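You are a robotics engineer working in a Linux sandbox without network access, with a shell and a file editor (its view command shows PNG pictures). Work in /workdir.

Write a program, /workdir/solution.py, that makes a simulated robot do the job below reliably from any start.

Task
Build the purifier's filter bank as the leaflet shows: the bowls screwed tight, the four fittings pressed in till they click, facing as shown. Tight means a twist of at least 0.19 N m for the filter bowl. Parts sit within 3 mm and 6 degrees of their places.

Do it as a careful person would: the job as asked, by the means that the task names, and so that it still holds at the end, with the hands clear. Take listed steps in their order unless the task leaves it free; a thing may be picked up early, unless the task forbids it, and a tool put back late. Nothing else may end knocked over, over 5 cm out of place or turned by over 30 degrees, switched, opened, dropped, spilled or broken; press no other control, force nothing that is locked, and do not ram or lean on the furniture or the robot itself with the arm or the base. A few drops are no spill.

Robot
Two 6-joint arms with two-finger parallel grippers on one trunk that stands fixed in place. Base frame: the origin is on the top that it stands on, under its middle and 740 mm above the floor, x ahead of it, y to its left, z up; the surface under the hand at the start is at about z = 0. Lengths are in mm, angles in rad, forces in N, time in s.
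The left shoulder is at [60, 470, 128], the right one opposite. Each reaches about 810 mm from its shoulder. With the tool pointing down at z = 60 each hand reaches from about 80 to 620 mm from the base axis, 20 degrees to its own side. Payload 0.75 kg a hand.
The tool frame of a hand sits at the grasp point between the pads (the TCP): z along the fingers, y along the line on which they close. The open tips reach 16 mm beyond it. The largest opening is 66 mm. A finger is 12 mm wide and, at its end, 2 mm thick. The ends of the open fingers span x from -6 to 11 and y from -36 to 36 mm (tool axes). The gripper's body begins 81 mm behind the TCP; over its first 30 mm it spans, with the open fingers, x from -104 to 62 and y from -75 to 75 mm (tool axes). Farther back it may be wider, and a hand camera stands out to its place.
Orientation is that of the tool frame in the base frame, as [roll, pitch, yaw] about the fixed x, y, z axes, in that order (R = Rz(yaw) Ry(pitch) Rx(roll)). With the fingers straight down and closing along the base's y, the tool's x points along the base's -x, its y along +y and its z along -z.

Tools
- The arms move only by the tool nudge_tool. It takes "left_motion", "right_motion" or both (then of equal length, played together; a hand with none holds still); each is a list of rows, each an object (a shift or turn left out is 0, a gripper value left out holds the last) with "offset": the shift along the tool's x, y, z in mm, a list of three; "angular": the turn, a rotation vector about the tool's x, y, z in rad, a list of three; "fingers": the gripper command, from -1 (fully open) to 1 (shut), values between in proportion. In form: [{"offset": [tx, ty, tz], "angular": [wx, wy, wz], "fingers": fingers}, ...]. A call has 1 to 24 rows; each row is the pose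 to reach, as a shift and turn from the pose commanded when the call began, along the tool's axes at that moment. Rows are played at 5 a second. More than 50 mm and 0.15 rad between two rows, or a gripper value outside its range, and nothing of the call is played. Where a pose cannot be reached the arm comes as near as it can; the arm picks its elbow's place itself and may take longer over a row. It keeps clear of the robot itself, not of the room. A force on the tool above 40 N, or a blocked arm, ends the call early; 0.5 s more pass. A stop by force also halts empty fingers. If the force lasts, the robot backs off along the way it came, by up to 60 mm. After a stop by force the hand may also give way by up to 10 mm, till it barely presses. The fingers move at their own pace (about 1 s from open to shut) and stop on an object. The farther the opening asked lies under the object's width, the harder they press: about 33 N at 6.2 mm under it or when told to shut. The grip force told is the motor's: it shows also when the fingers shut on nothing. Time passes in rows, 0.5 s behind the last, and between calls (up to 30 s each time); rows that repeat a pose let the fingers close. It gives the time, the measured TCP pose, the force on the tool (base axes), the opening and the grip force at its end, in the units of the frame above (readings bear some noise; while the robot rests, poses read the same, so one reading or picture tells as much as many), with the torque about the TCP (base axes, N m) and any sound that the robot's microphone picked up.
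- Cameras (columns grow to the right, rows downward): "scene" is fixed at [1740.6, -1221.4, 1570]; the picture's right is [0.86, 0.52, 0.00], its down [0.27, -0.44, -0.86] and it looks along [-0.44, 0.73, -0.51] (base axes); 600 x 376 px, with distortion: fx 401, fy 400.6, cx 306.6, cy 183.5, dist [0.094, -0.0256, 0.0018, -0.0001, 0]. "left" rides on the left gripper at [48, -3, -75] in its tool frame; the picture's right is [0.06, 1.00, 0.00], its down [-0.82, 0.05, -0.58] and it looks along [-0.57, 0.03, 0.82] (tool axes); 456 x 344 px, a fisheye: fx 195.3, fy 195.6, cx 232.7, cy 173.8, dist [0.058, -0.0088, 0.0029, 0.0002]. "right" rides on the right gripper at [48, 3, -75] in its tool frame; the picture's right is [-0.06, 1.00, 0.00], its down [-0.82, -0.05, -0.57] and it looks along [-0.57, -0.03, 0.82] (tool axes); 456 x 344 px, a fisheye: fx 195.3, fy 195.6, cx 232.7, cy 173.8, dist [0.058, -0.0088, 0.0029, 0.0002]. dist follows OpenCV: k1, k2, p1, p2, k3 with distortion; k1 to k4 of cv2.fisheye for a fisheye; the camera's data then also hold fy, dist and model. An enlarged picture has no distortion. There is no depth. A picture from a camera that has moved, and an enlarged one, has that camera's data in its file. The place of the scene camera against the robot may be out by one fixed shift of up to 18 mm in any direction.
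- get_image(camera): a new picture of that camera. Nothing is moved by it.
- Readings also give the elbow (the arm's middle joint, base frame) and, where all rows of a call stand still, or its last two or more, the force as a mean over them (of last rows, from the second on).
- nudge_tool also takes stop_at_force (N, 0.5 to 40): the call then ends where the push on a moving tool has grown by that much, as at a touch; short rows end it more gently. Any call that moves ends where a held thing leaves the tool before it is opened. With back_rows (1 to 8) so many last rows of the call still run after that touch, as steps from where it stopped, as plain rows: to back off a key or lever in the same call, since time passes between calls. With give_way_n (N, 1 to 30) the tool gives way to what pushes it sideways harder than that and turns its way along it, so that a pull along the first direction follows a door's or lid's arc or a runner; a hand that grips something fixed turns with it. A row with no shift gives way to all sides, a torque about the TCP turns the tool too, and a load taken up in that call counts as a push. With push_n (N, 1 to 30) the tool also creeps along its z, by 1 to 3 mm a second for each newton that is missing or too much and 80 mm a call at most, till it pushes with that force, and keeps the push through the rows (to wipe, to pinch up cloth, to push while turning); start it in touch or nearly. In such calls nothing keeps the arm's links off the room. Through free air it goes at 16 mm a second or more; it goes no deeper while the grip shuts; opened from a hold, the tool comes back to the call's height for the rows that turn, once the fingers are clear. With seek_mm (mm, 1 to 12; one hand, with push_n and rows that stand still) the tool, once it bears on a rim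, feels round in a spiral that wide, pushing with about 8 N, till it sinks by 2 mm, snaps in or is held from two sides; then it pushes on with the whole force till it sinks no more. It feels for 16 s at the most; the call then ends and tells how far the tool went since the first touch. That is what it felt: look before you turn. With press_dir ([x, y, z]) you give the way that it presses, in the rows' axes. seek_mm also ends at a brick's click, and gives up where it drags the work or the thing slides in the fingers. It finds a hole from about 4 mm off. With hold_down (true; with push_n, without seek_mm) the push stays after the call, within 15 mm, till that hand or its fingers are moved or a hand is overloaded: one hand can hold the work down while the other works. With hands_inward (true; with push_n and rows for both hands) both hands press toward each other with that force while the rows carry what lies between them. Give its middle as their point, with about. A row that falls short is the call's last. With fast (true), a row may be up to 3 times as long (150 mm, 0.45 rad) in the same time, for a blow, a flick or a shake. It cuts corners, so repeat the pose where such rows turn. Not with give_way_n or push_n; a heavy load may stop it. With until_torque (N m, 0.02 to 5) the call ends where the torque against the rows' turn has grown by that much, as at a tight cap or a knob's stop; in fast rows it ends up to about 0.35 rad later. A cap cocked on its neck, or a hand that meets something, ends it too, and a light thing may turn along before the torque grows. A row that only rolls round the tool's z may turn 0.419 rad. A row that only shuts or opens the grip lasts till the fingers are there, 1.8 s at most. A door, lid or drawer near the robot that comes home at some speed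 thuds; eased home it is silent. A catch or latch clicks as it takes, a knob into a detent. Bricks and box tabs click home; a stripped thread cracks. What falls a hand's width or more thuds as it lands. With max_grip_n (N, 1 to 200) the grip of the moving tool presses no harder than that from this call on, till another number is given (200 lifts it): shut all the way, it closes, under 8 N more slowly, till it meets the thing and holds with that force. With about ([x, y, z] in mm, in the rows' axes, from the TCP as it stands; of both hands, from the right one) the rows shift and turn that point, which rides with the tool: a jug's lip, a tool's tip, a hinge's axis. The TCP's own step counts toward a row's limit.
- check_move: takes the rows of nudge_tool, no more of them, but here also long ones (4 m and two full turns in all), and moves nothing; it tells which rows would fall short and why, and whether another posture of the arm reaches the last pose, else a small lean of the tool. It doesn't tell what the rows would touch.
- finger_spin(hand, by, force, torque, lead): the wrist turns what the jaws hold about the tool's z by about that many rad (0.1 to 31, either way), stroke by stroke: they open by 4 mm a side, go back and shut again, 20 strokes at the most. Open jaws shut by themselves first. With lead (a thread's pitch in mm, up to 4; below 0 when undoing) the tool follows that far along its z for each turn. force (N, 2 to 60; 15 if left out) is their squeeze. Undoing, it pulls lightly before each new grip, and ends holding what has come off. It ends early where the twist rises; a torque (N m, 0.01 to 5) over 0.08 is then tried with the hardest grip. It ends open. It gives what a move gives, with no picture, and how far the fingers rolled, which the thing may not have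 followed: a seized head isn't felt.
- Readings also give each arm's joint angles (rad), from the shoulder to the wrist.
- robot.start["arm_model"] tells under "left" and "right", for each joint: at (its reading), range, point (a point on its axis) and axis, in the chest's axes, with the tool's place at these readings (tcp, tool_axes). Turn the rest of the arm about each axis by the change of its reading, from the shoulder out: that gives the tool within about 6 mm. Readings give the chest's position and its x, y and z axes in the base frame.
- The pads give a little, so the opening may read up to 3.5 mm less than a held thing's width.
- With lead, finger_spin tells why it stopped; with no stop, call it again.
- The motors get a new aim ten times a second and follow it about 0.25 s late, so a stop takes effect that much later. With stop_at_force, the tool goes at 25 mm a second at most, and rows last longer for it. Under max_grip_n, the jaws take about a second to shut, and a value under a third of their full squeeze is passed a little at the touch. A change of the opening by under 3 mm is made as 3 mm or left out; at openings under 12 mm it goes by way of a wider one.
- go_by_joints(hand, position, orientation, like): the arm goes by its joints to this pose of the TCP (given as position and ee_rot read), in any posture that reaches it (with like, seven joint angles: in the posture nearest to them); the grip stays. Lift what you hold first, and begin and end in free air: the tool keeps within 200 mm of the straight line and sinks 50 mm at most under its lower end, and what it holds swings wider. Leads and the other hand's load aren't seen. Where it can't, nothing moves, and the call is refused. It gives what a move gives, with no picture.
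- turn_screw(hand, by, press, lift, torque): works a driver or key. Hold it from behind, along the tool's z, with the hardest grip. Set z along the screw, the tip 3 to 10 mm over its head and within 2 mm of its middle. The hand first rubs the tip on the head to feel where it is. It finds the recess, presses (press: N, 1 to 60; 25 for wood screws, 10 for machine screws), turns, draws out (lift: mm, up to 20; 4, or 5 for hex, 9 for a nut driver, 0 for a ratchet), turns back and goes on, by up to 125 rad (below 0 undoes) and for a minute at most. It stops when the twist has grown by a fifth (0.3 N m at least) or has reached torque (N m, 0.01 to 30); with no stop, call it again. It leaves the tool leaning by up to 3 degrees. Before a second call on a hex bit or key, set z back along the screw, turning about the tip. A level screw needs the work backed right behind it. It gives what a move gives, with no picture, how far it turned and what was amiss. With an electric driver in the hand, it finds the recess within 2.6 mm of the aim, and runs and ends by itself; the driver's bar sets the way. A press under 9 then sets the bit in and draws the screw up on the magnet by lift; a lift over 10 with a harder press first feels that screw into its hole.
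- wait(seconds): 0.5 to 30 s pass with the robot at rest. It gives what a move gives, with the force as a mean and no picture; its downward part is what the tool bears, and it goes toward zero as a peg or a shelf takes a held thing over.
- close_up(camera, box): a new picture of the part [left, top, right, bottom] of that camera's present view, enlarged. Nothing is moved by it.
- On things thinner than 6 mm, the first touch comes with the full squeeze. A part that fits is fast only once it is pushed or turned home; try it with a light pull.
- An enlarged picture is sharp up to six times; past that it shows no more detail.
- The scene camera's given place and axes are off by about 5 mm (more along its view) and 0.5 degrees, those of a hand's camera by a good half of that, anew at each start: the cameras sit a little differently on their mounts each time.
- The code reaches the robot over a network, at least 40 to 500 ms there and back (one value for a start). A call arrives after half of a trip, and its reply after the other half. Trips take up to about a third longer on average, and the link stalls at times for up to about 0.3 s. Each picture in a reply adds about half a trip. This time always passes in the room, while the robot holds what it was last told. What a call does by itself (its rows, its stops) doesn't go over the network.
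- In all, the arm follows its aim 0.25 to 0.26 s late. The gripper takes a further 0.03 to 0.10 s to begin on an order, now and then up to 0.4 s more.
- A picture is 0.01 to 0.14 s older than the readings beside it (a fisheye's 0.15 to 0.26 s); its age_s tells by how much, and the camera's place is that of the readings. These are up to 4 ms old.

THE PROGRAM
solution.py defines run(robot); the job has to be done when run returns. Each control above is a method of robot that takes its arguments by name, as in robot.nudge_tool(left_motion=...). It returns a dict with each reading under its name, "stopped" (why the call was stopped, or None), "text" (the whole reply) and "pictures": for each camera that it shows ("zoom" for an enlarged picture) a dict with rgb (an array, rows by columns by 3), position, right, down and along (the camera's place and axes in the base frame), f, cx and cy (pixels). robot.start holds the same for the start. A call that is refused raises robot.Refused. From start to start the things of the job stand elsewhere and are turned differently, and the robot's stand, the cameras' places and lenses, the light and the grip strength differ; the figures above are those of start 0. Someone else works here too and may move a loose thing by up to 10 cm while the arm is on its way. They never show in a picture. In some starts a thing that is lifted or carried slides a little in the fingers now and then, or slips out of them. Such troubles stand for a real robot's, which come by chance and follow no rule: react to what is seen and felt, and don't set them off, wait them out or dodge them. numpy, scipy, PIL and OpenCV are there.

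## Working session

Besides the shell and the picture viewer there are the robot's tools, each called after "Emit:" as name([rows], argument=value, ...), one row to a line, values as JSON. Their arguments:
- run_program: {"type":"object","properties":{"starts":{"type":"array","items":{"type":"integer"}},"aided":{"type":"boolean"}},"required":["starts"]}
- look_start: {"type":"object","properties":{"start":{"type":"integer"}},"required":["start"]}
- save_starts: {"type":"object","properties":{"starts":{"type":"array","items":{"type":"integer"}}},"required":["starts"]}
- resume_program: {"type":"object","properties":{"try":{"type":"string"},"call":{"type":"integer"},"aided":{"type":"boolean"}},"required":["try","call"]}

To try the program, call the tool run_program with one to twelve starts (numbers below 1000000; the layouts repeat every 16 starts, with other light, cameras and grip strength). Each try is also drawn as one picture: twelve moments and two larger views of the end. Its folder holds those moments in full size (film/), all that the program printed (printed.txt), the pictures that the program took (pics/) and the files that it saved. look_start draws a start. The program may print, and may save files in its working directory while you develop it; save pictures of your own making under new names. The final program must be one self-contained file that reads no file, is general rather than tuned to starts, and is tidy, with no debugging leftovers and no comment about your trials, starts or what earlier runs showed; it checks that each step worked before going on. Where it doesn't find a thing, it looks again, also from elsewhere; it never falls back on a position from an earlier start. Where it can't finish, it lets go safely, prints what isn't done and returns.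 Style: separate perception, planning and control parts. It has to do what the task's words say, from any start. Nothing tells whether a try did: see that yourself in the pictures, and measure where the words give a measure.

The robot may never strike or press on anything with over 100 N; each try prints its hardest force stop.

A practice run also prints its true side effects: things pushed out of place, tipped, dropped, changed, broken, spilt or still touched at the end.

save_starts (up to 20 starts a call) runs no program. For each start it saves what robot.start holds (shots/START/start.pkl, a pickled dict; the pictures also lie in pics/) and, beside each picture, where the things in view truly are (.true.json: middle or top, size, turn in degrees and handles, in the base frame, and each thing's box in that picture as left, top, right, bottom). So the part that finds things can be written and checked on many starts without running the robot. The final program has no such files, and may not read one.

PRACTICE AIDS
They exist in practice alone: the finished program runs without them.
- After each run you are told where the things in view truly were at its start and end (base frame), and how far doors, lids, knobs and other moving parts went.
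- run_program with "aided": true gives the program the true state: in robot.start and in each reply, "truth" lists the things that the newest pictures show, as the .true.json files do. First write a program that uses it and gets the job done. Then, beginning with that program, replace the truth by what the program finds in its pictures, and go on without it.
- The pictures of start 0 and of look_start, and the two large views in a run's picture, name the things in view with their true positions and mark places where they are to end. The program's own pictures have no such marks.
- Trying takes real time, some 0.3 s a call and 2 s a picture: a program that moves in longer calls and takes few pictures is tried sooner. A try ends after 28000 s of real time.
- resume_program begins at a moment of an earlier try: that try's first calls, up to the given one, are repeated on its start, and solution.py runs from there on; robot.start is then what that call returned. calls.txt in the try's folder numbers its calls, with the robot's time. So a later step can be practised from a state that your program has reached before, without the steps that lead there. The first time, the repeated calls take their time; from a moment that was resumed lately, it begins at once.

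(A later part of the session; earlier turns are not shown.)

```bash
cd /workdir && cat src/35_search.py src/40_calibration.py src/50_control.py
```

```text
# --------------------------------------------------------------------------------------
# Searching pictures for things that rest on the table or a tray
# --------------------------------------------------------------------------------------


@dataclass
class Rest:
    """A way in which a thing rests, with the yaws and the step in mm by which it is searched."""

    pose: Pose
    yaws: np.ndarray = field(default_factory=lambda: np.zeros(1))
    step: float = 3.0

    @property
    def yaw_step(self):
        return np.ptp(self.yaws[:2])


def ramp(value, low, high):
    return np.clip((value - low) / (high - low), 0, 1)


def colour_map(rgb, colour):
    """How well each pixel fits a colour, from 0 to 1."""
    r, g, b = np.moveaxis(np.log(cv2.GaussianBlur(rgb, (0, 0), 0.8) + 10), -1, 0)
    brightest, darkest = np.maximum(np.maximum(r, g), b), np.minimum(np.minimum(r, g), b)
    if colour == "red":
        return ramp(r - np.maximum(g, b), 0.3, 0.5)
    if colour == "green":
        return ramp(g - np.maximum(r, b), 0.03, 0.12)
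    if colour == "blue":
        return ramp(b - r, 0.22, 0.4) * ramp(b - g, 0.0, 0.1)
    if colour == "yellow":
        return ramp(g - b, 0.33, 0.5) * ramp(np.abs(r - g - 0.15), 0.3, 0.18)
    plain = ramp(brightest - darkest, 0.4, 0.25)
    level = brightest - np.percentile(brightest, 75)
    if colour == "black":
        return plain * ramp(level, -0.45, -0.8)
    if colour == "white":
        return plain * ramp(darkest - np.percentile(brightest, 75), -0.45, -0.15)
    if colour == "clear":
        return ramp(r - b, 0.22, 0.08) * ramp(b - r, 0.4, 0.25) * ramp(level, -1.1, -0.7)
    return plain * (0.5 + 0.5 * ramp(level, -1.0, -0.5))


class Clues:
    """A view's edges and colours, without what known things account for."""

    def __init__(self, view, known=()):
        self.view, self.free, self.maps = view, view.clear.copy(), {}
        smooth = cv2.GaussianBlur(view.rgb, (0, 0), 1.0)
        dx, dy = (cv2.Sobel(smooth, cv2.CV_32F, *order) for order in ((1, 0), (0, 1)))
        thin = cv2.Canny(dx.astype(np.int16), dy.astype(np.int16), 14, 26, L2gradient=True) > 0
        doubled = np.dstack([(dx * dx - dy * dy).sum(2), 2 * (dx * dy).sum(2)])
        strength = np.linalg.norm(doubled, axis=2)
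        self.edges = (doubled * (thin / (strength + 1500))[..., None]).astype(np.float32)
        for body in known:
            self.explain(body)

    def explain(self, body):
        for corners in body.shape.hulls(1.5):
            self.view.cover(body.pose.at(corners), self.free)
        self.maps = {}

    def map(self, key):
        """A colour's map, or for a number the edges' directions spread by so many pixels. The
        last channel tells where the map counts."""
        if key not in self.maps:
            if isinstance(key, str):
                values = colour_map(self.view.rgb, key)[..., None]
            else:
                values = cv2.GaussianBlur(self.edges, (0, 0), key) * key * 2.5
                values /= np.maximum(np.linalg.norm(values, axis=2, keepdims=True), 1)
            self.maps[key] = np.dstack([values * self.free[..., None], self.free]).astype(np.float32)
        return self.maps[key]

    def sample(self, key, pixels):
        grid = np.clip(pixels, -1e4, 1e4).astype(np.float32)
        return cv2.remap(self.map(key), grid, None, cv2.INTER_LINEAR, borderMode=cv2.BORDER_CONSTANT)

    def support(self, pixels, normals, spread):
        """For each row of pixels: the shares that lie on edges with these normals, and that count."""
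        found = self.sample(float(np.clip(np.round(2 * spread) / 2, 1.5, 16)), pixels)
        x, y = normals.T
        return np.array([found[..., 0] * (x * x - y * y) + found[..., 1] * 2 * x * y, found[..., 2]]).mean(2)

    def support_at(self, points, tangents, shifts, blur):
        spread = blur * self.view.f / np.linalg.norm(points.mean(0) - self.view.pose.p)
        normals = edge_normals(self.view, points, tangents)
        return self.support(self.view.pixels(points + shifts[:, None]), normals, spread)


def match(clues, kind, pose, shifts, blur):
    """How well a kind of thing, at a pose moved by each of some shifts, fits all views."""
    shape = kind.shape
    paint = pose.at(shape.paint) + shifts[:, None]
    samples = [clue.sample(kind.colour, clue.view.pixels(paint)).mean(1) for clue in clues]
    coloured, seen = np.sum(samples, axis=0).T
    score = ramp(coloured / (seen + 0.05), 0.2, 0.75)
    if score.max() < 0.2:
        return 0 * score
    clues = [clue for clue, sample in zip(clues, samples) if sample[:, 1].max() > 0]
    if shape.grain:
        met, seen = sum(clue.support_at(pose.at(shape.grain), pose.axis, shifts, 4.0) for clue in clues)
        score *= ramp(met / (seen + 0.2), 0.0, 0.35)
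    total = 0
    for clue in clues:
        eye = pose.local(clue.view.pose.p)
        points, tangents = shape.edges(eye, shape.spacing)
        keep = ~shape.hides(points, eye, -0.25)
        total = total + clue.support_at(pose.at(points[keep]), tangents[keep] @ pose.R.T, shifts, blur)
    return score * total[0] / (total[1] + 0.4)


def level_grid(half, step):
    line = np.arange(-half, half + 1e-6, step)
    return np.stack(np.meshgrid(line, line, [0.0]), axis=-1).reshape(-1, 3)


def polish(clues, kind, pose, step, yaw_step):
    """The best match near a pose, and the pose that gives it."""
    for scale in (1.0, 0.4):
        shifts, tried = level_grid(2 * step * scale, step * scale / 2), []
        for yaw in np.array([-0.6, -0.3, 0, 0.3, 0.6]) * yaw_step * scale if yaw_step else [0]:
            turned = pose.turned_about(pose.at(kind.middle), Z * yaw)
            scores = match(clues, kind, turned, shifts, max(1.2, step * scale * 0.6))
            tried.append((scores.max(), turned.shifted(shifts[scores.argmax()])))
        score, pose = max(tried, key=lambda pair: pair[0])
    return score, pose


def search(clues, kind, rests, area, count=1, least=0.2):
    """Up to so many things of a kind, in some rests within an area, as pairs of score and pose."""
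    candidates = []
    for rest in rests:
        half = 7 * rest.step
        shifts = level_grid(half, rest.step)
        xs, ys = (np.arange(low + half, high + half, 2 * half + rest.step) for low, high in np.transpose(area))
        for yaw in rest.yaws:
            for middle in ((x, y, 0) for x in xs for y in ys):
                pose = upright(middle, yaw) @ rest.pose
                scores = match(clues, kind, pose, shifts, 0.6 * rest.step)
                candidates.append((scores.max(), pose.shifted(shifts[scores.argmax()]), rest))
    candidates = sorted((c for c in candidates if c[0] > 0.4 * least), key=lambda c: -c[0])[:8 + 4 * count]
    found = []
    while len(found) < count and candidates:
        polished = [(*polish(clues, kind, pose, rest.step, rest.yaw_step), rest) for _, pose, rest in candidates]
        polished.sort(key=lambda c: -c[0])
        score, pose, _ = polished[0]
        if score < least:
            break
        found.append((score, pose))
        for clue in clues:
            clue.explain(Body(kind.shape, pose))
        candidates = [c for c in polished if c[0] > 0.7 * least
                      and np.linalg.norm(c[1].at(kind.middle) - pose.at(kind.middle)) > 1.8 * kind.radius]
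    return found


def locate(view, body, others=()):
    """Tries a body all over its spread, and leaves it where its edges fit the picture best."""
    prior = body.pose
    points, tangents = visible_edges(view, body, others)
    if len(points) < 8:
        return Fit()
    pixels, normals = view.pixels(points), edge_normals(view, points, tangents)
    moves = np.array([(view.pixels(points + 0.01 * (twist[:3] + np.cross(twist[3:], points - prior.p))) - pixels)
                      / 0.01 for twist in body.spread.T])
    _, sizes, ways = np.linalg.svd((moves * normals).sum(2).T / np.sqrt(len(points)), full_matrices=False)
    sizes, ways = sizes[:3], ways[:3]
    step = 1.5
    while np.prod(2 * np.floor(3 * sizes / step) + 1) > 9000:
        step *= 1.15
    lines = [np.arange(-count, count + 1) * step / size for size, count in zip(sizes, np.floor(3 * sizes / step))]
    weights = np.stack(np.meshgrid(*lines), axis=-1).reshape(-1, len(sizes)) @ ways
    weights = weights[np.linalg.norm(weights, axis=1) < 3.3]
    met, seen = Clues(view).support(pixels + np.tensordot(weights, moves, 1), normals, 1.2 * step)
    scores = met / (seen + 0.2) - 0.006 * (weights ** 2).sum(1)
    starts = [np.zeros(len(moves))]
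    for _ in range(4):
        starts.append(weights[scores.argmax()])
        scores[np.linalg.norm((weights - starts[-1]) @ ways.T * sizes, axis=1) < 3 * step] = -9
    results = []
    for start in starts:
        body.pose = prior.twisted(body.spread @ start)
        fit = fit_body(view, body, others, (int(3 * step + 4), 6, 4, 3, 3), prior)
        results.append((fit.share * min(1, fit.count / len(points)) - 0.004 * fit.surprise, fit, body.pose))
    _, fit, body.pose = max(results, key=lambda result: result[0])
    return fit
# --------------------------------------------------------------------------------------
# Calibration: where a hand and its camera truly are
# --------------------------------------------------------------------------------------


class ArmModel:
    """Turns an arm's readings into true poses. Its errors are an offset of each joint, a sag
    of shoulder and elbow that grows with the reach, and a shift and turn of the camera."""

    SIGMAS = np.r_[[0.035, 0.015, 0.015, 0.07, 0.03, 0.05], [0.006, 0.004], [3.5] * 3, [0.008] * 3]

    def __init__(self, kinematics, mount):
        self.kinematics, self.nominal_mount = kinematics, mount
        self.errors = np.zeros(len(self.SIGMAS))

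    def offsets(self, q):
        forearm = np.sin(q[1] + q[2])
        load = np.array([0, np.sin(q[1] + 0.2) + forearm - 1.5, forearm - 1, 0, 0, 0])
        return self.errors[:6] + load * np.r_[0, self.errors[6:8], 0, 0, 0]

    def tool(self, q):
        """The tool's true pose at these readings."""
        return self.kinematics.forward(q + self.offsets(q))

    def readings(self, tool):
        """The readings at which the tool truly has this pose."""
        q = self.kinematics.inverse(tool)
        return q - self.offsets(q)

    @property
    def mount(self):
        return self.nominal_mount.twisted(self.errors[8:])

    def readings_of(self, picture):
        return self.kinematics.inverse(camera_pose(picture) @ self.nominal_mount.inverse())


@dataclass
class Sighting:
    """The head as one hand's camera saw it: its pose in the camera's frame, with the square
    root of the information on that pose."""

    model: ArmModel
    q: np.ndarray
    seen: Pose
    weight: np.ndarray

    @classmethod
    def of(cls, model, q, view, body, fit):
        floor = np.diag(np.r_[[0.25] * 3, [0.0015] * 3] ** 2)
        covariance = np.linalg.inv(fit.information + 1e-6 * np.eye(6)) + floor
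        weight = np.linalg.cholesky(np.linalg.inv(covariance)).T
        return cls(model, q, view.pose.inverse() @ body.pose, weight)

    def residual(self, head):
        return self.weight @ head.twist_to(self.model.tool(self.q) @ self.model.mount @ self.seen)


def calibrate(models, sightings, head):
    """Sets the arms' errors so that all sightings agree on one head that stands on the table.
    Gives that head's pose and each sighting's misfit."""
    count = len(ArmModel.SIGMAS)

    def apply(weights):
        for i, model in enumerate(models):
            model.errors = weights[3 + i * count:3 + (i + 1) * count] * ArmModel.SIGMAS
        return upright([*weights[:2], 0], weights[2] / 200)

    def residuals(weights):
        pose = apply(weights)
        misfits = [sighting.residual(pose) for sighting in sightings]
        return np.concatenate([m / (1 + m @ m / 40) ** 0.35 for m in misfits] + [weights[3:]])

    start = np.concatenate([head.p[:2], [head.yaw * 200]] + [m.errors / ArmModel.SIGMAS for m in models])
    head = apply(least_squares(residuals, start, max_nfev=25, ftol=1e-4).x)
    return head, [float(np.linalg.norm(sighting.residual(head))) for sighting in sightings]
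# ======================================================================================
# Control
# ======================================================================================


class Trouble(Exception):
    """A step did not work out."""


class Stopped(Trouble):
    """A move was cut short."""


class Link:
    """The calls to the robot, and its latest readings."""

    def __init__(self, robot):
        self.robot, self.readings = robot, robot.start

    def call(self, name, **arguments):
        try:
            reply = getattr(self.robot, name)(**arguments)
        except self.robot.Refused as refusal:
            raise Trouble(f"the robot refused {name}: {refusal}") from None
        if "left_position" in reply:
            self.readings = reply
        return reply

    def close_up(self, camera, pose, points, border):
        """An enlarged picture that takes in these points and some pixels round them."""
        lens = self.robot.start["pictures"][camera]
        size = np.array(lens["rgb"].shape[1::-1])
        pixels = np.clip(lens_pixels(lens, pose, points), 0, size)
        low, high = pixels.min(0) - border, pixels.max(0) + border
        grow = np.maximum(76 - (high - low), 0) / 2
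        box = np.r_[np.maximum(low - grow, 0), np.minimum(high + grow, size)]
        return self.call("close_up", camera=camera, box=[int(round(b)) for b in box])["pictures"]["zoom"]


class Arm:
    """Moves one hand along true poses.

    A soft joint rests off its aim by a sag that wanders slowly, and trails it by a friction
    band in the way that it moves. Both are added to the aims, and the sag is learnt anew after
    each move through free air."""

    SAG = np.array([0.0, 0.022, 0.007, 0.0, 0.001, 0.0])
    BAND = np.array([0.002, 0.019, 0.005, 0.0015, 0.003, 0.002])
    STIFFNESS = np.array([170.0, 190.0, 150.0, 40.0, 45.0, 15.0])
    ROW_MM, ROW_RAD, ROW_TIME, ROWS_A_CALL = 48.0, 0.145, 0.2, 24
    FAST = 190.0

    def __init__(self, link, side):
        self.link, self.side = link, side
        start = link.robot.start
        self.kinematics = Kinematics(np.add(start["chest position"], start["arm_model"][side]["point"][1]))
        self.model = ArmModel(self.kinematics, self.read_pose().inverse() @ camera_pose(start["pictures"][side]))
        self.sag = self.SAG.copy()
        self.commanded = self.read_pose()
        self.load = None

    # -- readings ------------------------------------------------------------------------

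    def reading(self, name):
        return self.link.readings[f"{self.side}_{name}"]

    def read_pose(self):
        return Pose(self.reading("position"), Rotation.from_euler("xyz", self.reading("ee_rot")).as_matrix())

    @property
    def q(self):
        return self.kinematics.inverse(self.read_pose())

    @property
    def tool(self):
        return self.model.tool(self.q)

    @property
    def opening(self):
        return self.reading("grip_width")

    def look(self, points, border=12):
        """A close view of some points from this hand's camera."""
        picture = self.link.close_up(self.side, self.tool @ self.model.mount, np.atleast_2d(points), border)
        q = self.model.readings_of(picture)
        view = View(picture, self.model.tool(q) @ self.model.mount)
        view.q, view.tool = q, self.model.tool(q)
        for piece in finger_pieces(self.opening, 1.5):
            view.cover(view.tool.at(piece), view.clear)
        return view

    # -- moves ---------------------------------------------------------------------------

    def travel(self, tool):
        """Goes to a pose by the joints, which also makes the commanded pose known."""
        self.commanded = self.kinematics.forward(self.model.readings(tool) - self.sag)
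        self.link.call("go_by_joints", hand=self.side, position=self.commanded.p.tolist(),
                       orientation=Rotation.from_matrix(self.commanded.R).as_euler("xyz").tolist())

    def send(self, poses, opening=None, **options):
        """Sends commanded poses as rows."""
        fingers = {} if opening is None else {"fingers": float(np.clip(1 - 2 * opening / FULL_OPENING, -1, 1))}
        for first in range(0, len(poses), self.ROWS_A_CALL):
            batch = poses[first:first + self.ROWS_A_CALL]
            steps = [self.commanded.inverse() @ pose for pose in batch]
            rows = [{"offset": s.p.tolist(), "angular": turn_vector(s.R).tolist(), **fingers} for s in steps]
            reply = self.link.call("nudge_tool", **{f"{self.side}_motion": rows}, **options)
            self.commanded = batch[-1]
            if reply["stopped"]:
                raise Stopped(reply["stopped"])

    def play(self, aims, opening=None, **options):
        """Sends joint aims, in rows that are short enough."""
        poses, last = [], self.commanded
        for aim in aims:
            pose = self.kinematics.forward(aim)
            twist = last.twist_to(pose)
            count = int(max(np.linalg.norm(twist[:3]) / self.ROW_MM, np.linalg.norm(twist[3:]) / self.ROW_RAD)) + 1
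            poses += [last.twisted(twist * (i + 1) / count) for i in range(count)]
            last = pose
        self.send(poses, opening, **options)

    def follow(self, path, rest=1, opening=None, free=True):
        """Goes through joint readings, one a row."""
        aims, anchor, way = [], self.q, np.zeros(6)
        for q in path:
            moving = np.abs(q - anchor) > 0.0012
            way = np.where(moving, np.sign(q - anchor), way)
            anchor = np.where(moving, q, anchor)
            aims.append(q - self.sag + way * self.BAND)
        self.play(aims + aims[-1:] * rest, opening)
        if free:
            self.sag = self.SAG + np.clip(self.sag + 0.6 * (self.q - path[-1]) - self.SAG, -0.012, 0.012)

    def line(self, start, end, speed):
        """The readings, one a row, along a straight line."""
        twist = start.twist_to(end)
        count = int(np.ceil(twist_length(twist) / (self.ROW_TIME * speed) - 0.01))
        return [self.model.readings(start.twisted(twist * (i + 1) / count)) for i in range(count)]

    def arc(self, start, end):
        """The readings, one a row, of a move in which all joints turn evenly."""
        a, b = self.model.readings(start), self.model.readings(end)
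        tools = [self.kinematics.forward(q) for q in np.linspace(a, b, 7)]
        longest = max(twist_length(first.twist_to(second)) for first, second in zip(tools, tools[1:]))
        return list(np.linspace(a, b, int(6 * longest / (self.ROW_TIME * self.FAST)) + 2)[1:])

    def move(self, *poses, speed=150.0, **options):
        """Takes the tool along straight lines through these poses."""
        path = [q for a, b in zip((self.tool, *poses), poses) for q in self.line(a, b, speed)]
        self.follow(path or [self.model.readings(poses[-1])], **options)

    def settle(self, tool, point, tolerance, tries=3):
        """Corrects the hand till a point that it carries lies near enough to where this pose puts it."""
        for _ in range(tries):
            error = self.tool.at(tool.local(point)) - point
            if np.linalg.norm(error) < tolerance:
                return
            self.move(tool)

    def give(self, q, point, force):
        """How far the joints' aims must lie beyond their readings for a point of the hand to press."""
        return self.kinematics.jacobian(q, point)[:3].T @ force / 1000 / self.STIFFNESS

    def grip(self, opening, rows=1, **options):
        self.send([self.commanded] * rows, opening, **options)
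```

```bash
cd /workdir && cat src/60_planning.py; cat dev/recorder.py build.py tools.py
```

```text
# ======================================================================================
# Planning
# ======================================================================================

BACK_OFF = 55.0   # how far a hand stands back along its axis before and after a grasp
HOVER = 13.0      # how far a part stands over its seat while it is looked at
LIFT = 32.0       # how far a part is raised straight up from where it stood


class Room:
    """The space that some bodies take up."""

    def __init__(self, bodies):
        solids = [(*body.pose.at([a, b]), radius) for body in bodies for a, b, radius in body.shape.solids]
        a, b, self.radii = (np.array(column) for column in zip(*solids, (-Z * 999, -Z * 998, 0)))
        self.starts, self.axes, self.lengths = a, unit(b - a), np.linalg.norm(b - a, axis=1)
        faces = [np.c_[f[:, :3] @ body.pose.R.T, f[:, 3] - f[:, :3] @ body.pose.R.T @ body.pose.p]
                 for body in bodies for f in body.shape.faces] + [np.array([[0, 0, 1, 999]])]
        self.faces, self.firsts = np.vstack(faces), np.cumsum([0] + [len(f) for f in faces[:-1]])

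    def distances(self, points):
        heights = points @ self.axes.T - (self.starts * self.axes).sum(1)
        squares = (points ** 2).sum(1)[:, None] - 2 * points @ self.starts.T + (self.starts ** 2).sum(1)
        radial = np.sqrt(np.maximum(squares - heights ** 2, 0)) - self.radii
        axial = np.maximum(-heights, heights - self.lengths) - 0.6
        rounds = np.maximum(radial, axial)
        rounds = np.where((radial > 0) & (axial > 0), np.hypot(radial, axial), rounds)
        blocks = np.maximum.reduceat(points @ self.faces[:, :3].T + self.faces[:, 3], self.firsts, axis=1)
        return np.minimum(rounds.min(1), blocks.min(1))

    def hand_clearance(self, tool, opening):
        points, needs = hand_points(round(opening))
        return float((self.distances(tool.at(points)) - needs).min())

    def clearance(self, arm, tool, opening, floor=TRAY_RIM, load=None):
        """The least room round an arm and its load. The fingertips may go down to a floor, which
        counts for less since it is known well; all else keeps above the trays' rims."""
        points, needs = hand_points(round(opening))
        heights = tool.at(points)[:, 2] - needs - np.where(points[:, 2] > -12, floor - 3, TRAY_RIM)
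        elbow, wrist = arm.kinematics.chain(arm.kinematics.inverse(tool))[2][2:4]
        links = np.vstack([np.linspace(elbow, wrist, 9), np.linspace(arm.kinematics.shoulder, elbow, 4)[1:3]])
        least = min(self.hand_clearance(tool, opening), heights.min(), self.distances(links).min() - 42,
                    wrist[2] - 60)
        if load:
            skin = (tool @ load.hold).at(load.part.kind.shape.skin)
            least = min(least, self.distances(skin).min(), skin[:, 2].min() - TRAY_RIM)
        return float(least)


def posture_cost(arm, tool):
    """How awkward a pose is for an arm, without bound where it cannot be taken."""
    kinematics = arm.kinematics
    stretch = kinematics.stretch(tool)
    if stretch > 594:
        return np.inf
    q = arm.model.readings(tool)
    if q[4] < 0.3 or np.any(q < kinematics.LOW + 0.08) or np.any(q > kinematics.HIGH - 0.08):
        return np.inf
    return (max(stretch - 555, 0) / 35) ** 2 + (q[3] / 1.6) ** 2 + (q[5] / 2.5) ** 2 + (max(0.7 - q[4], 0) / 0.4) ** 2


def crowding_cost(clearance):
    return np.inf if clearance < 1.0 else (max(9 - clearance, 0) / 5) ** 2


def backed(tool, distance=BACK_OFF):
    return tool.shifted(-distance * tool.axis)


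def opened(width, play=7.0):
    return min(width + 2 * play, FULL_OPENING)


def cheapest(options, further_cost):
    """Of pairs of first cost and option, the pair that is least once a further cost is added."""
    best = (np.inf, None)
    for cost, option in sorted(options, key=lambda pair: pair[0]):
        if cost >= best[0]:
            break
        best = min(best, (cost + further_cost(option), option), key=lambda pair: pair[0])
    return best


@dataclass
class Load:
    """A part in a hand: its pose in the tool's frame, and its width between the jaws."""

    part: Part
    hold: Pose
    width: float


@dataclass
class Route:
    """How a part gets to its seat: who picks it and how, and who puts it in."""

    cost: float
    picker: object = None
    grasp: Grasp = None
    placer: object = None


class Planner:
    """Chooses grasps, postures and paths that keep the arms clear of the world and of each other."""

    HAND_OVER_COST = 3.0

    def __init__(self, world, arms):
        self.world, self.arms = world, arms

    def other(self, arm):
        return self.arms[1 - self.arms.index(arm)]

    def room(self, but=None):
        return Room(self.world.bodies(but))

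    def room_with_other_arm(self, arm):
        other = self.other(arm)
        elbow, wrist = other.kinematics.chain(other.kinematics.inverse(other.tool))[2][2:4]
        bodies = [Body(hand_shape(round(other.opening)), other.tool), Body(Shape(solids=[(elbow, wrist, 42)]), Pose())]
        if other.load:
            bodies.append(Body(other.load.part.kind.shape, other.tool @ other.load.hold))
        return Room(self.world.bodies() + bodies)

    # -- picking and placing -------------------------------------------------------------

    def picking(self, arm, part, grasp):
        """The cost of the best spin of a grasp on a part where it is, and the grasp so spun."""
        pose, room = self.world.pose_of(part), self.room(part)
        itself = Room([Body(part.kind.shape, pose)])
        floor = min(pose.at(part.kind.shape.skin)[:, 2].min() - 1, TRAY_RIM)
        wide = opened(grasp.width)

        def postures(spun):
            tool = pose @ spun.tool
            return max(posture_cost(arm, t) for t in (tool, backed(tool), tool.shifted(Z * LIFT)))

        def crowding(spun):
            tool = pose @ spun.tool
            steps = [(backed(tool, d), wide) for d in (0, 18, 36, BACK_OFF)]
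            steps += [(tool.shifted(Z * z), grasp.width) for z in (0, LIFT / 2, LIFT)]
            least = min(room.clearance(arm, t, opening, floor) for t, opening in steps)
            return crowding_cost(min(least, itself.hand_clearance(tool, wide) + 3))

        return cheapest([(postures(g), g) for g in map(grasp.spun, part.kind.spins)], crowding)

    def placing(self, arm, load, seat, spins=None):
        """The cost of the best yaw, in the head's frame, at which to put a held part in, and that yaw."""
        kind, room = load.part.kind, self.room(load.part)
        top, lowest = kind.entries[0] + HOVER, kind.entries[0] - 8 if kind is SEAL else kind.home

        def tool(yaw, z):
            return self.world.head @ upright((*seat, z), yaw) @ load.hold.inverse()

        def postures(yaw):
            return max(posture_cost(arm, t) for t in (tool(yaw, top), tool(yaw, lowest), backed(tool(yaw, lowest))))

        def crowding(yaw):
            steps = [(tool(yaw, z), load.width) for z in np.linspace(top, lowest, int((top - lowest) / 25) + 2)]
            steps += [(backed(tool(yaw, lowest), d), opened(load.width, 5)) for d in (0, 20, BACK_OFF)]
            cost = crowding_cost(min(room.clearance(arm, t, opening) for t, opening in steps))
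            if kind is SEAL and cost < np.inf:
                cost += (self.release_height(arm, load, seat, yaw) - kind.home) / 60
            return cost

        yaws = [kind.facing] if kind.facing is not None else kind.spins if spins is None else spins
        return cheapest([(postures(yaw), yaw) for yaw in yaws], crowding)

    def release_height(self, arm, load, seat, yaw):
        """How far down its tube a seal can be taken before the hand is in the way."""
        room, reached = self.room(load.part), TUBE_TOP - 8
        for z in np.arange(reached - 10, COLLAR_TOP, -10):
            tool = self.world.head @ upright((*seat, z), yaw) @ load.hold.inverse()
            if min(room.clearance(arm, t, opened(load.width, 5)) for t in (tool, backed(tool, 25), backed(tool))) < 4:
                break
            reached = z
        return reached

    def placings(self, arm, part, seat):
        """The grasps with which an arm can put a part in, each after its cost, the best first."""
        costs = [(self.placing(arm, Load(part, g.tool.inverse(), g.width), seat)[0] + g.cost, g)
                 for g in part.kind.grasps if g.tool.axis[2] < -0.3]
        return sorted((pair for pair in costs if pair[0] < np.inf), key=lambda pair: pair[0])

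    def route(self, part, seat):
        """The best way to get a part to its seat, with one hand or from hand to hand."""
        placings = {arm: self.placings(arm, part, seat) for arm in self.arms}
        best = Route(np.inf)
        for arm in self.arms:
            for cost, grasp in placings[arm]:
                if cost < best.cost:
                    more, spun = self.picking(arm, part, grasp)
                    best = min(best, Route(cost + more, arm, spun, arm), key=lambda route: route.cost)
        for arm in self.arms:
            taker = self.other(arm)
            if part.kind is SEAL or not placings[taker] or best.cost < self.HAND_OVER_COST + placings[taker][0][0]:
                continue
            picks = [self.picking(arm, part, grasp) for grasp in part.kind.grasps]

            def onward(grasp):
                return self.meeting(arm, Load(part, grasp.tool.inverse(), grasp.width), placings[taker])[0]

            first = self.HAND_OVER_COST
            cost, grasp = cheapest([(first + cost + 0.2 * g.cost, g) for cost, g in picks if g], onward)
            best = min(best, Route(cost, arm, grasp, taker), key=lambda route: route.cost)
        return best

    # -- from hand to hand ---------------------------------------------------------------

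    def meeting(self, giver, load, placings):
        """The cost of the best way to hand a part over, with the taker's grasp and the part's pose."""
        taker, kind, room = self.other(giver), load.part.kind, self.room(load.part)
        giving = load.hold.inverse()
        givers = [Room([Body(hand_shape(round(width)), giving)]) for width in (load.width, opened(load.width, 5))]

        def hands_apart(grasp):
            wide = opened(grasp.width)
            least = givers[0].hand_clearance(grasp.tool, grasp.width)
            if least > 2:
                takers = Room([Body(hand_shape(round(grasp.width)), grasp.tool)])
                least = min(least, givers[1].hand_clearance(grasp.tool, grasp.width),
                            takers.hand_clearance(giving, load.width),
                            *(givers[0].hand_clearance(backed(grasp.tool, d), wide) for d in (0, 20)))
            return crowding_cost(least - 2)

        poses = {}

        def place_to_meet(grasp):
            cost, poses[grasp] = self.meeting_pose(giver, giving, taker, grasp.tool, room)
            return cost

        options = [(cost + hands_apart(g), g) for cost, grasp in placings[:8] for g in map(grasp.spun, kind.spins[::3])]
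        cost, grasp = cheapest(sorted(options, key=lambda pair: pair[0])[:12], place_to_meet)
        return cost, grasp, poses.get(grasp)

    def meeting_pose(self, giver, giving, taker, taking, room):
        """Where and how turned a part is best held so that both of two tools can be at it."""
        apart, down = unit(giving.axis - taking.axis), unit(giving.axis + taking.axis + 1e-3)
        own = np.array([apart, np.cross(down, apart), down]).T
        across_table = unit(taker.kinematics.shoulder - giver.kinematics.shoulder)
        level = np.array([across_table, np.cross(-Z, across_table), -Z]).T
        between = (giving.p + taking.p) / 2
        options = []
        for pitch, roll, x in product((0, -0.4, -0.8), (0, -0.4, 0.4), (390, 440)):
            R = Rotation.from_matrix(turn(X * roll) @ turn(Y * pitch) @ level @ own.T).as_matrix()
            pose = Pose((x, 0, 215) - R @ between, R)
            cost = sum(max(posture_cost(arm, pose @ tool), posture_cost(arm, backed(pose @ tool)))
                       for arm, tool in ((giver, giving), (taker, taking)))
            options.append((0.5 * cost, pose))

        def crowding(pose):
            return crowding_cost(min(room.clearance(arm, t, FULL_OPENING) for arm, tool in
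                                     ((giver, giving), (taker, taking)) for t in (pose @ tool, backed(pose @ tool))) - 12)

        return cheapest(options, crowding)

    # -- screwing ------------------------------------------------------------------------

    def stroke(self, part):
        """The best arm and grasp for turning a bowl, with the yaws between which it can swing."""
        room, best = self.room(part), (np.inf, None)
        for arm, grasp in product(self.arms, grasps((0, 0, 97), 53, [0], (0, 10, 20, 30, 40), 6.0)):
            toward = bearing(self.world.pose_of(part).p - arm.kinematics.shoulder) - self.world.head.yaw

            def fits(yaw):
                tools = [self.world.head @ upright((*part.seat, z), yaw) @ grasp.tool for z in (BOWL.home, 33)]
                return (all(posture_cost(arm, t) < 2.5 for t in tools)
                        and room.clearance(arm, tools[0], FULL_OPENING) > 4)

            ends = []
            for way in (1, -1):
                yaws = toward + way * np.arange(0, 126, 5) * DEG
                ends.append(list(takewhile(fits, yaws))[-1:])
            if all(ends):
                swing = ends[0][0] - ends[1][0]
                best = min(best, (3.0 / (swing + 0.01) + 0.3 * grasp.cost, (arm, grasp, ends[0][0], ends[1][0])),
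                           key=lambda pair: pair[0])
        return best[1]

    # -- paths ---------------------------------------------------------------------------

    def path(self, arm, goal, opening):
        """Joint readings, one a row, that take an arm to a pose: straight up, across by the
        joints and straight down, as low as leaves enough room."""
        room, start = self.room_with_other_arm(arm), arm.tool
        opening = max(opening, arm.opening)

        def clearance(tool):
            return room.clearance(arm, tool, opening, load=arm.load)

        ends = [(tool.p, clearance(tool)) for tool in (start, goal)]
        best = (-np.inf, None, None)
        for height, middle in product((0, 110, 150, 190, 240, 300), (False, True)):
            vias = [within_reach(arm, tool.shifted(Z * max(height - tool.p[2], 0))) for tool in (start, goal)]
            if middle:
                halfway = (vias[0].p + vias[1].p) / 2
                vias.insert(1, within_reach(arm, vias[0].twisted(vias[0].twist_to(vias[1]) / 2).shifted(
                    Z * 30 + X * max(420 - halfway[0], 0))))
            qs = arm.line(start, vias[0], arm.FAST)
            for a, b in zip(vias, vias[1:]):
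                qs += arm.arc(a, b)
            qs += arm.line(vias[-1], goal, arm.FAST)
            if any(q[4] < 0.15 or np.any(q < arm.kinematics.LOW) or np.any(q > arm.kinematics.HIGH) for q in qs):
                continue
            tools = [arm.model.tool(q) for q in in_steps(qs, 2)]
            found = np.array([clearance(tool) for tool in tools])
            wanted = [min([18] + [free + 0.25 * np.linalg.norm(tool.p - p) for p, free in ends]) for tool in tools]
            spare = (found - wanted).min()
            if spare > -1.5:
                return qs
            best = max(best, (spare, found.min(), qs), key=lambda option: option[0])
        if best[2] is None or best[1] < min(2, *(free - 1 for _, free in ends)):
            raise Trouble(f"the {arm.side} arm has no clear way")
        return best[2]


def in_steps(qs, count):
    return qs[:1] + [a + (b - a) * (i + 1) / count for a, b in zip(qs, qs[1:]) for i in range(count)]


def within_reach(arm, tool, stretch=594.0):
    """A pose drawn toward the shoulder till the arm reaches it."""
    while arm.kinematics.stretch(tool) > stretch:
        tool = tool.shifted(4 * unit((arm.kinematics.shoulder - tool.p + arm.kinematics.HAND * tool.axis) * [1, 1, 0.1]))
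    return tool
import pickle, time, traceback
np.set_printoptions(suppress=True,linewidth=200,precision=2)
LOG=[]; OUT=open('out.txt','w'); ARMS=[]; VIEWS=[]; T0=time.time()
def say(*a):
    print(f'[{len(LOG)}]',*a,file=OUT,flush=True)
_call=Link.call
def _logged(self,name,**k):
    t=time.time(); r=_call(self,name,**k)
    LOG.append((name,k,{a:b for a,b in r.items() if a!='pictures'},{a.side:(a.commanded.p,a.commanded.R) for a in ARMS},time.time()-t))
    if r.get('stopped'): say('STOPPED',name,r['stopped'])
    extra=[l for l in r['text'].split('\n') if not l.startswith(('time','left_','right_','chest','left joints','right joints','taken')) and 'times; it has' not in l]
    if extra: say('TEXT',extra)
    return r
Link.call=_logged
_init=Arm.__init__
def _init2(self,*a,**k): _init(self,*a,**k); ARMS.append(self)
Arm.__init__=_init2
_look=Arm.look
def _look2(self,*a,**k):
    v=_look(self,*a,**k)
    VIEWS.append(dict(call=len(LOG),side=self.side,rgb=v.rgb.astype(np.uint8),f=v.f,cx=v.centre[0],cy=v.centre[1],p=v.pose.p,R=v.pose.R,q=v.q,tool=(self.model.tool(v.q).p,self.model.tool(v.q).R),opening=self.opening,truth=LOG[-1][2].get('truth')))
    v.index=len(VIEWS)-1
    return v
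Arm.look=_look2
def dump():
    pickle.dump(dict(log=LOG,views=VIEWS,errors={a.side:a.model.errors for a in ARMS},mounts={a.side:(a.model.nominal_mount.p,a.model.nominal_mount.R) for a in ARMS}),open('log.pkl','wb'))
    say('real time',round(time.time()-T0),'cpu',round(time.process_time()),'pictures',len(VIEWS))
def tr(r,name): return [t for t in r['truth'] if t['name']==name]
def recorded(f):
    def g(robot):
        try: f(robot)
        except Exception: say(traceback.format_exc()); print('EXCEPTION')
        dump()
    return g
"""build.py [experiment.py]: joins src/*.py into solution.py; an experiment is appended with the recorder."""
import sys,glob
parts=[open(f).read().strip('\n') for f in sorted(glob.glob('/workdir/src/*.py'))]
text='\n\n\n'.join(parts)+'\n'
open('/workdir/dev/lib.py','w').write(text)
if len(sys.argv)>1:
    text+='\n\n'+open('/workdir/dev/recorder.py').read()+'\n\n'+open(sys.argv[1]).read()
open('/workdir/solution.py','w').write(text)
compile(text,'solution.py','exec')
import pickle, json, numpy as np, cv2
def load(s):
    return pickle.load(open(f'/workdir/shots/{s}/start.pkl','rb'))
def truth(s):
    return json.load(open(f'/workdir/shots/{s}/pics/000_scene.true.json'))['things']
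def save(name,rgb,scale=1):
    if scale!=1: rgb=cv2.resize(rgb,None,fx=scale,fy=scale,interpolation=cv2.INTER_CUBIC)
    cv2.imwrite('/workdir/view/'+name,cv2.cvtColor(rgb,cv2.COLOR_RGB2BGR))
def proj(c,P):
    P=np.atleast_2d(np.asarray(P,float))-c['position']
    x,y,z=P@c['right'],P@c['down'],P@c['along']
    m=c.get('model'); fy=c.get('fy',c['f'])
    if m=='fisheye':
        r=np.hypot(x,y)+1e-12; t=np.arctan2(r,z); k=c['dist']
        td=t*(1+k[0]*t**2+k[1]*t**4+k[2]*t**6+k[3]*t**8)
        return np.c_[c['cx']+c['f']*td*x/r,c['cy']+fy*td*y/r]
    x,y=x/z,y/z
    if m=='radial':
        k1,k2,p1,p2,k3=c['dist']; r2=x*x+y*y; s=1+k1*r2+k2*r2**2+k3*r2**3
        x,y=x*s+2*p1*x*y+p2*(r2+2*x*x),y*s+p1*(r2+2*y*y)+2*p2*x*y
    return np.c_[c['cx']+c['f']*x,c['cy']+fy*y]
def mosaic(ims,cols,size=None):
    if size: ims=[cv2.resize(i,size,interpolation=cv2.INTER_AREA if i.shape[1]>size[0] else cv2.INTER_CUBIC) for i in ims]
    h=max(i.shape[0] for i in ims); w=max(i.shape[1] for i in ims)
    rows=(len(ims)+cols-1)//cols
    out=np.zeros((rows*h,cols*w,3),np.uint8)
    for k,i in enumerate(ims):
        out[k//cols*h:k//cols*h+i.shape[0],k%cols*w:k%cols*w+i.shape[1]]=i
    return out
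```

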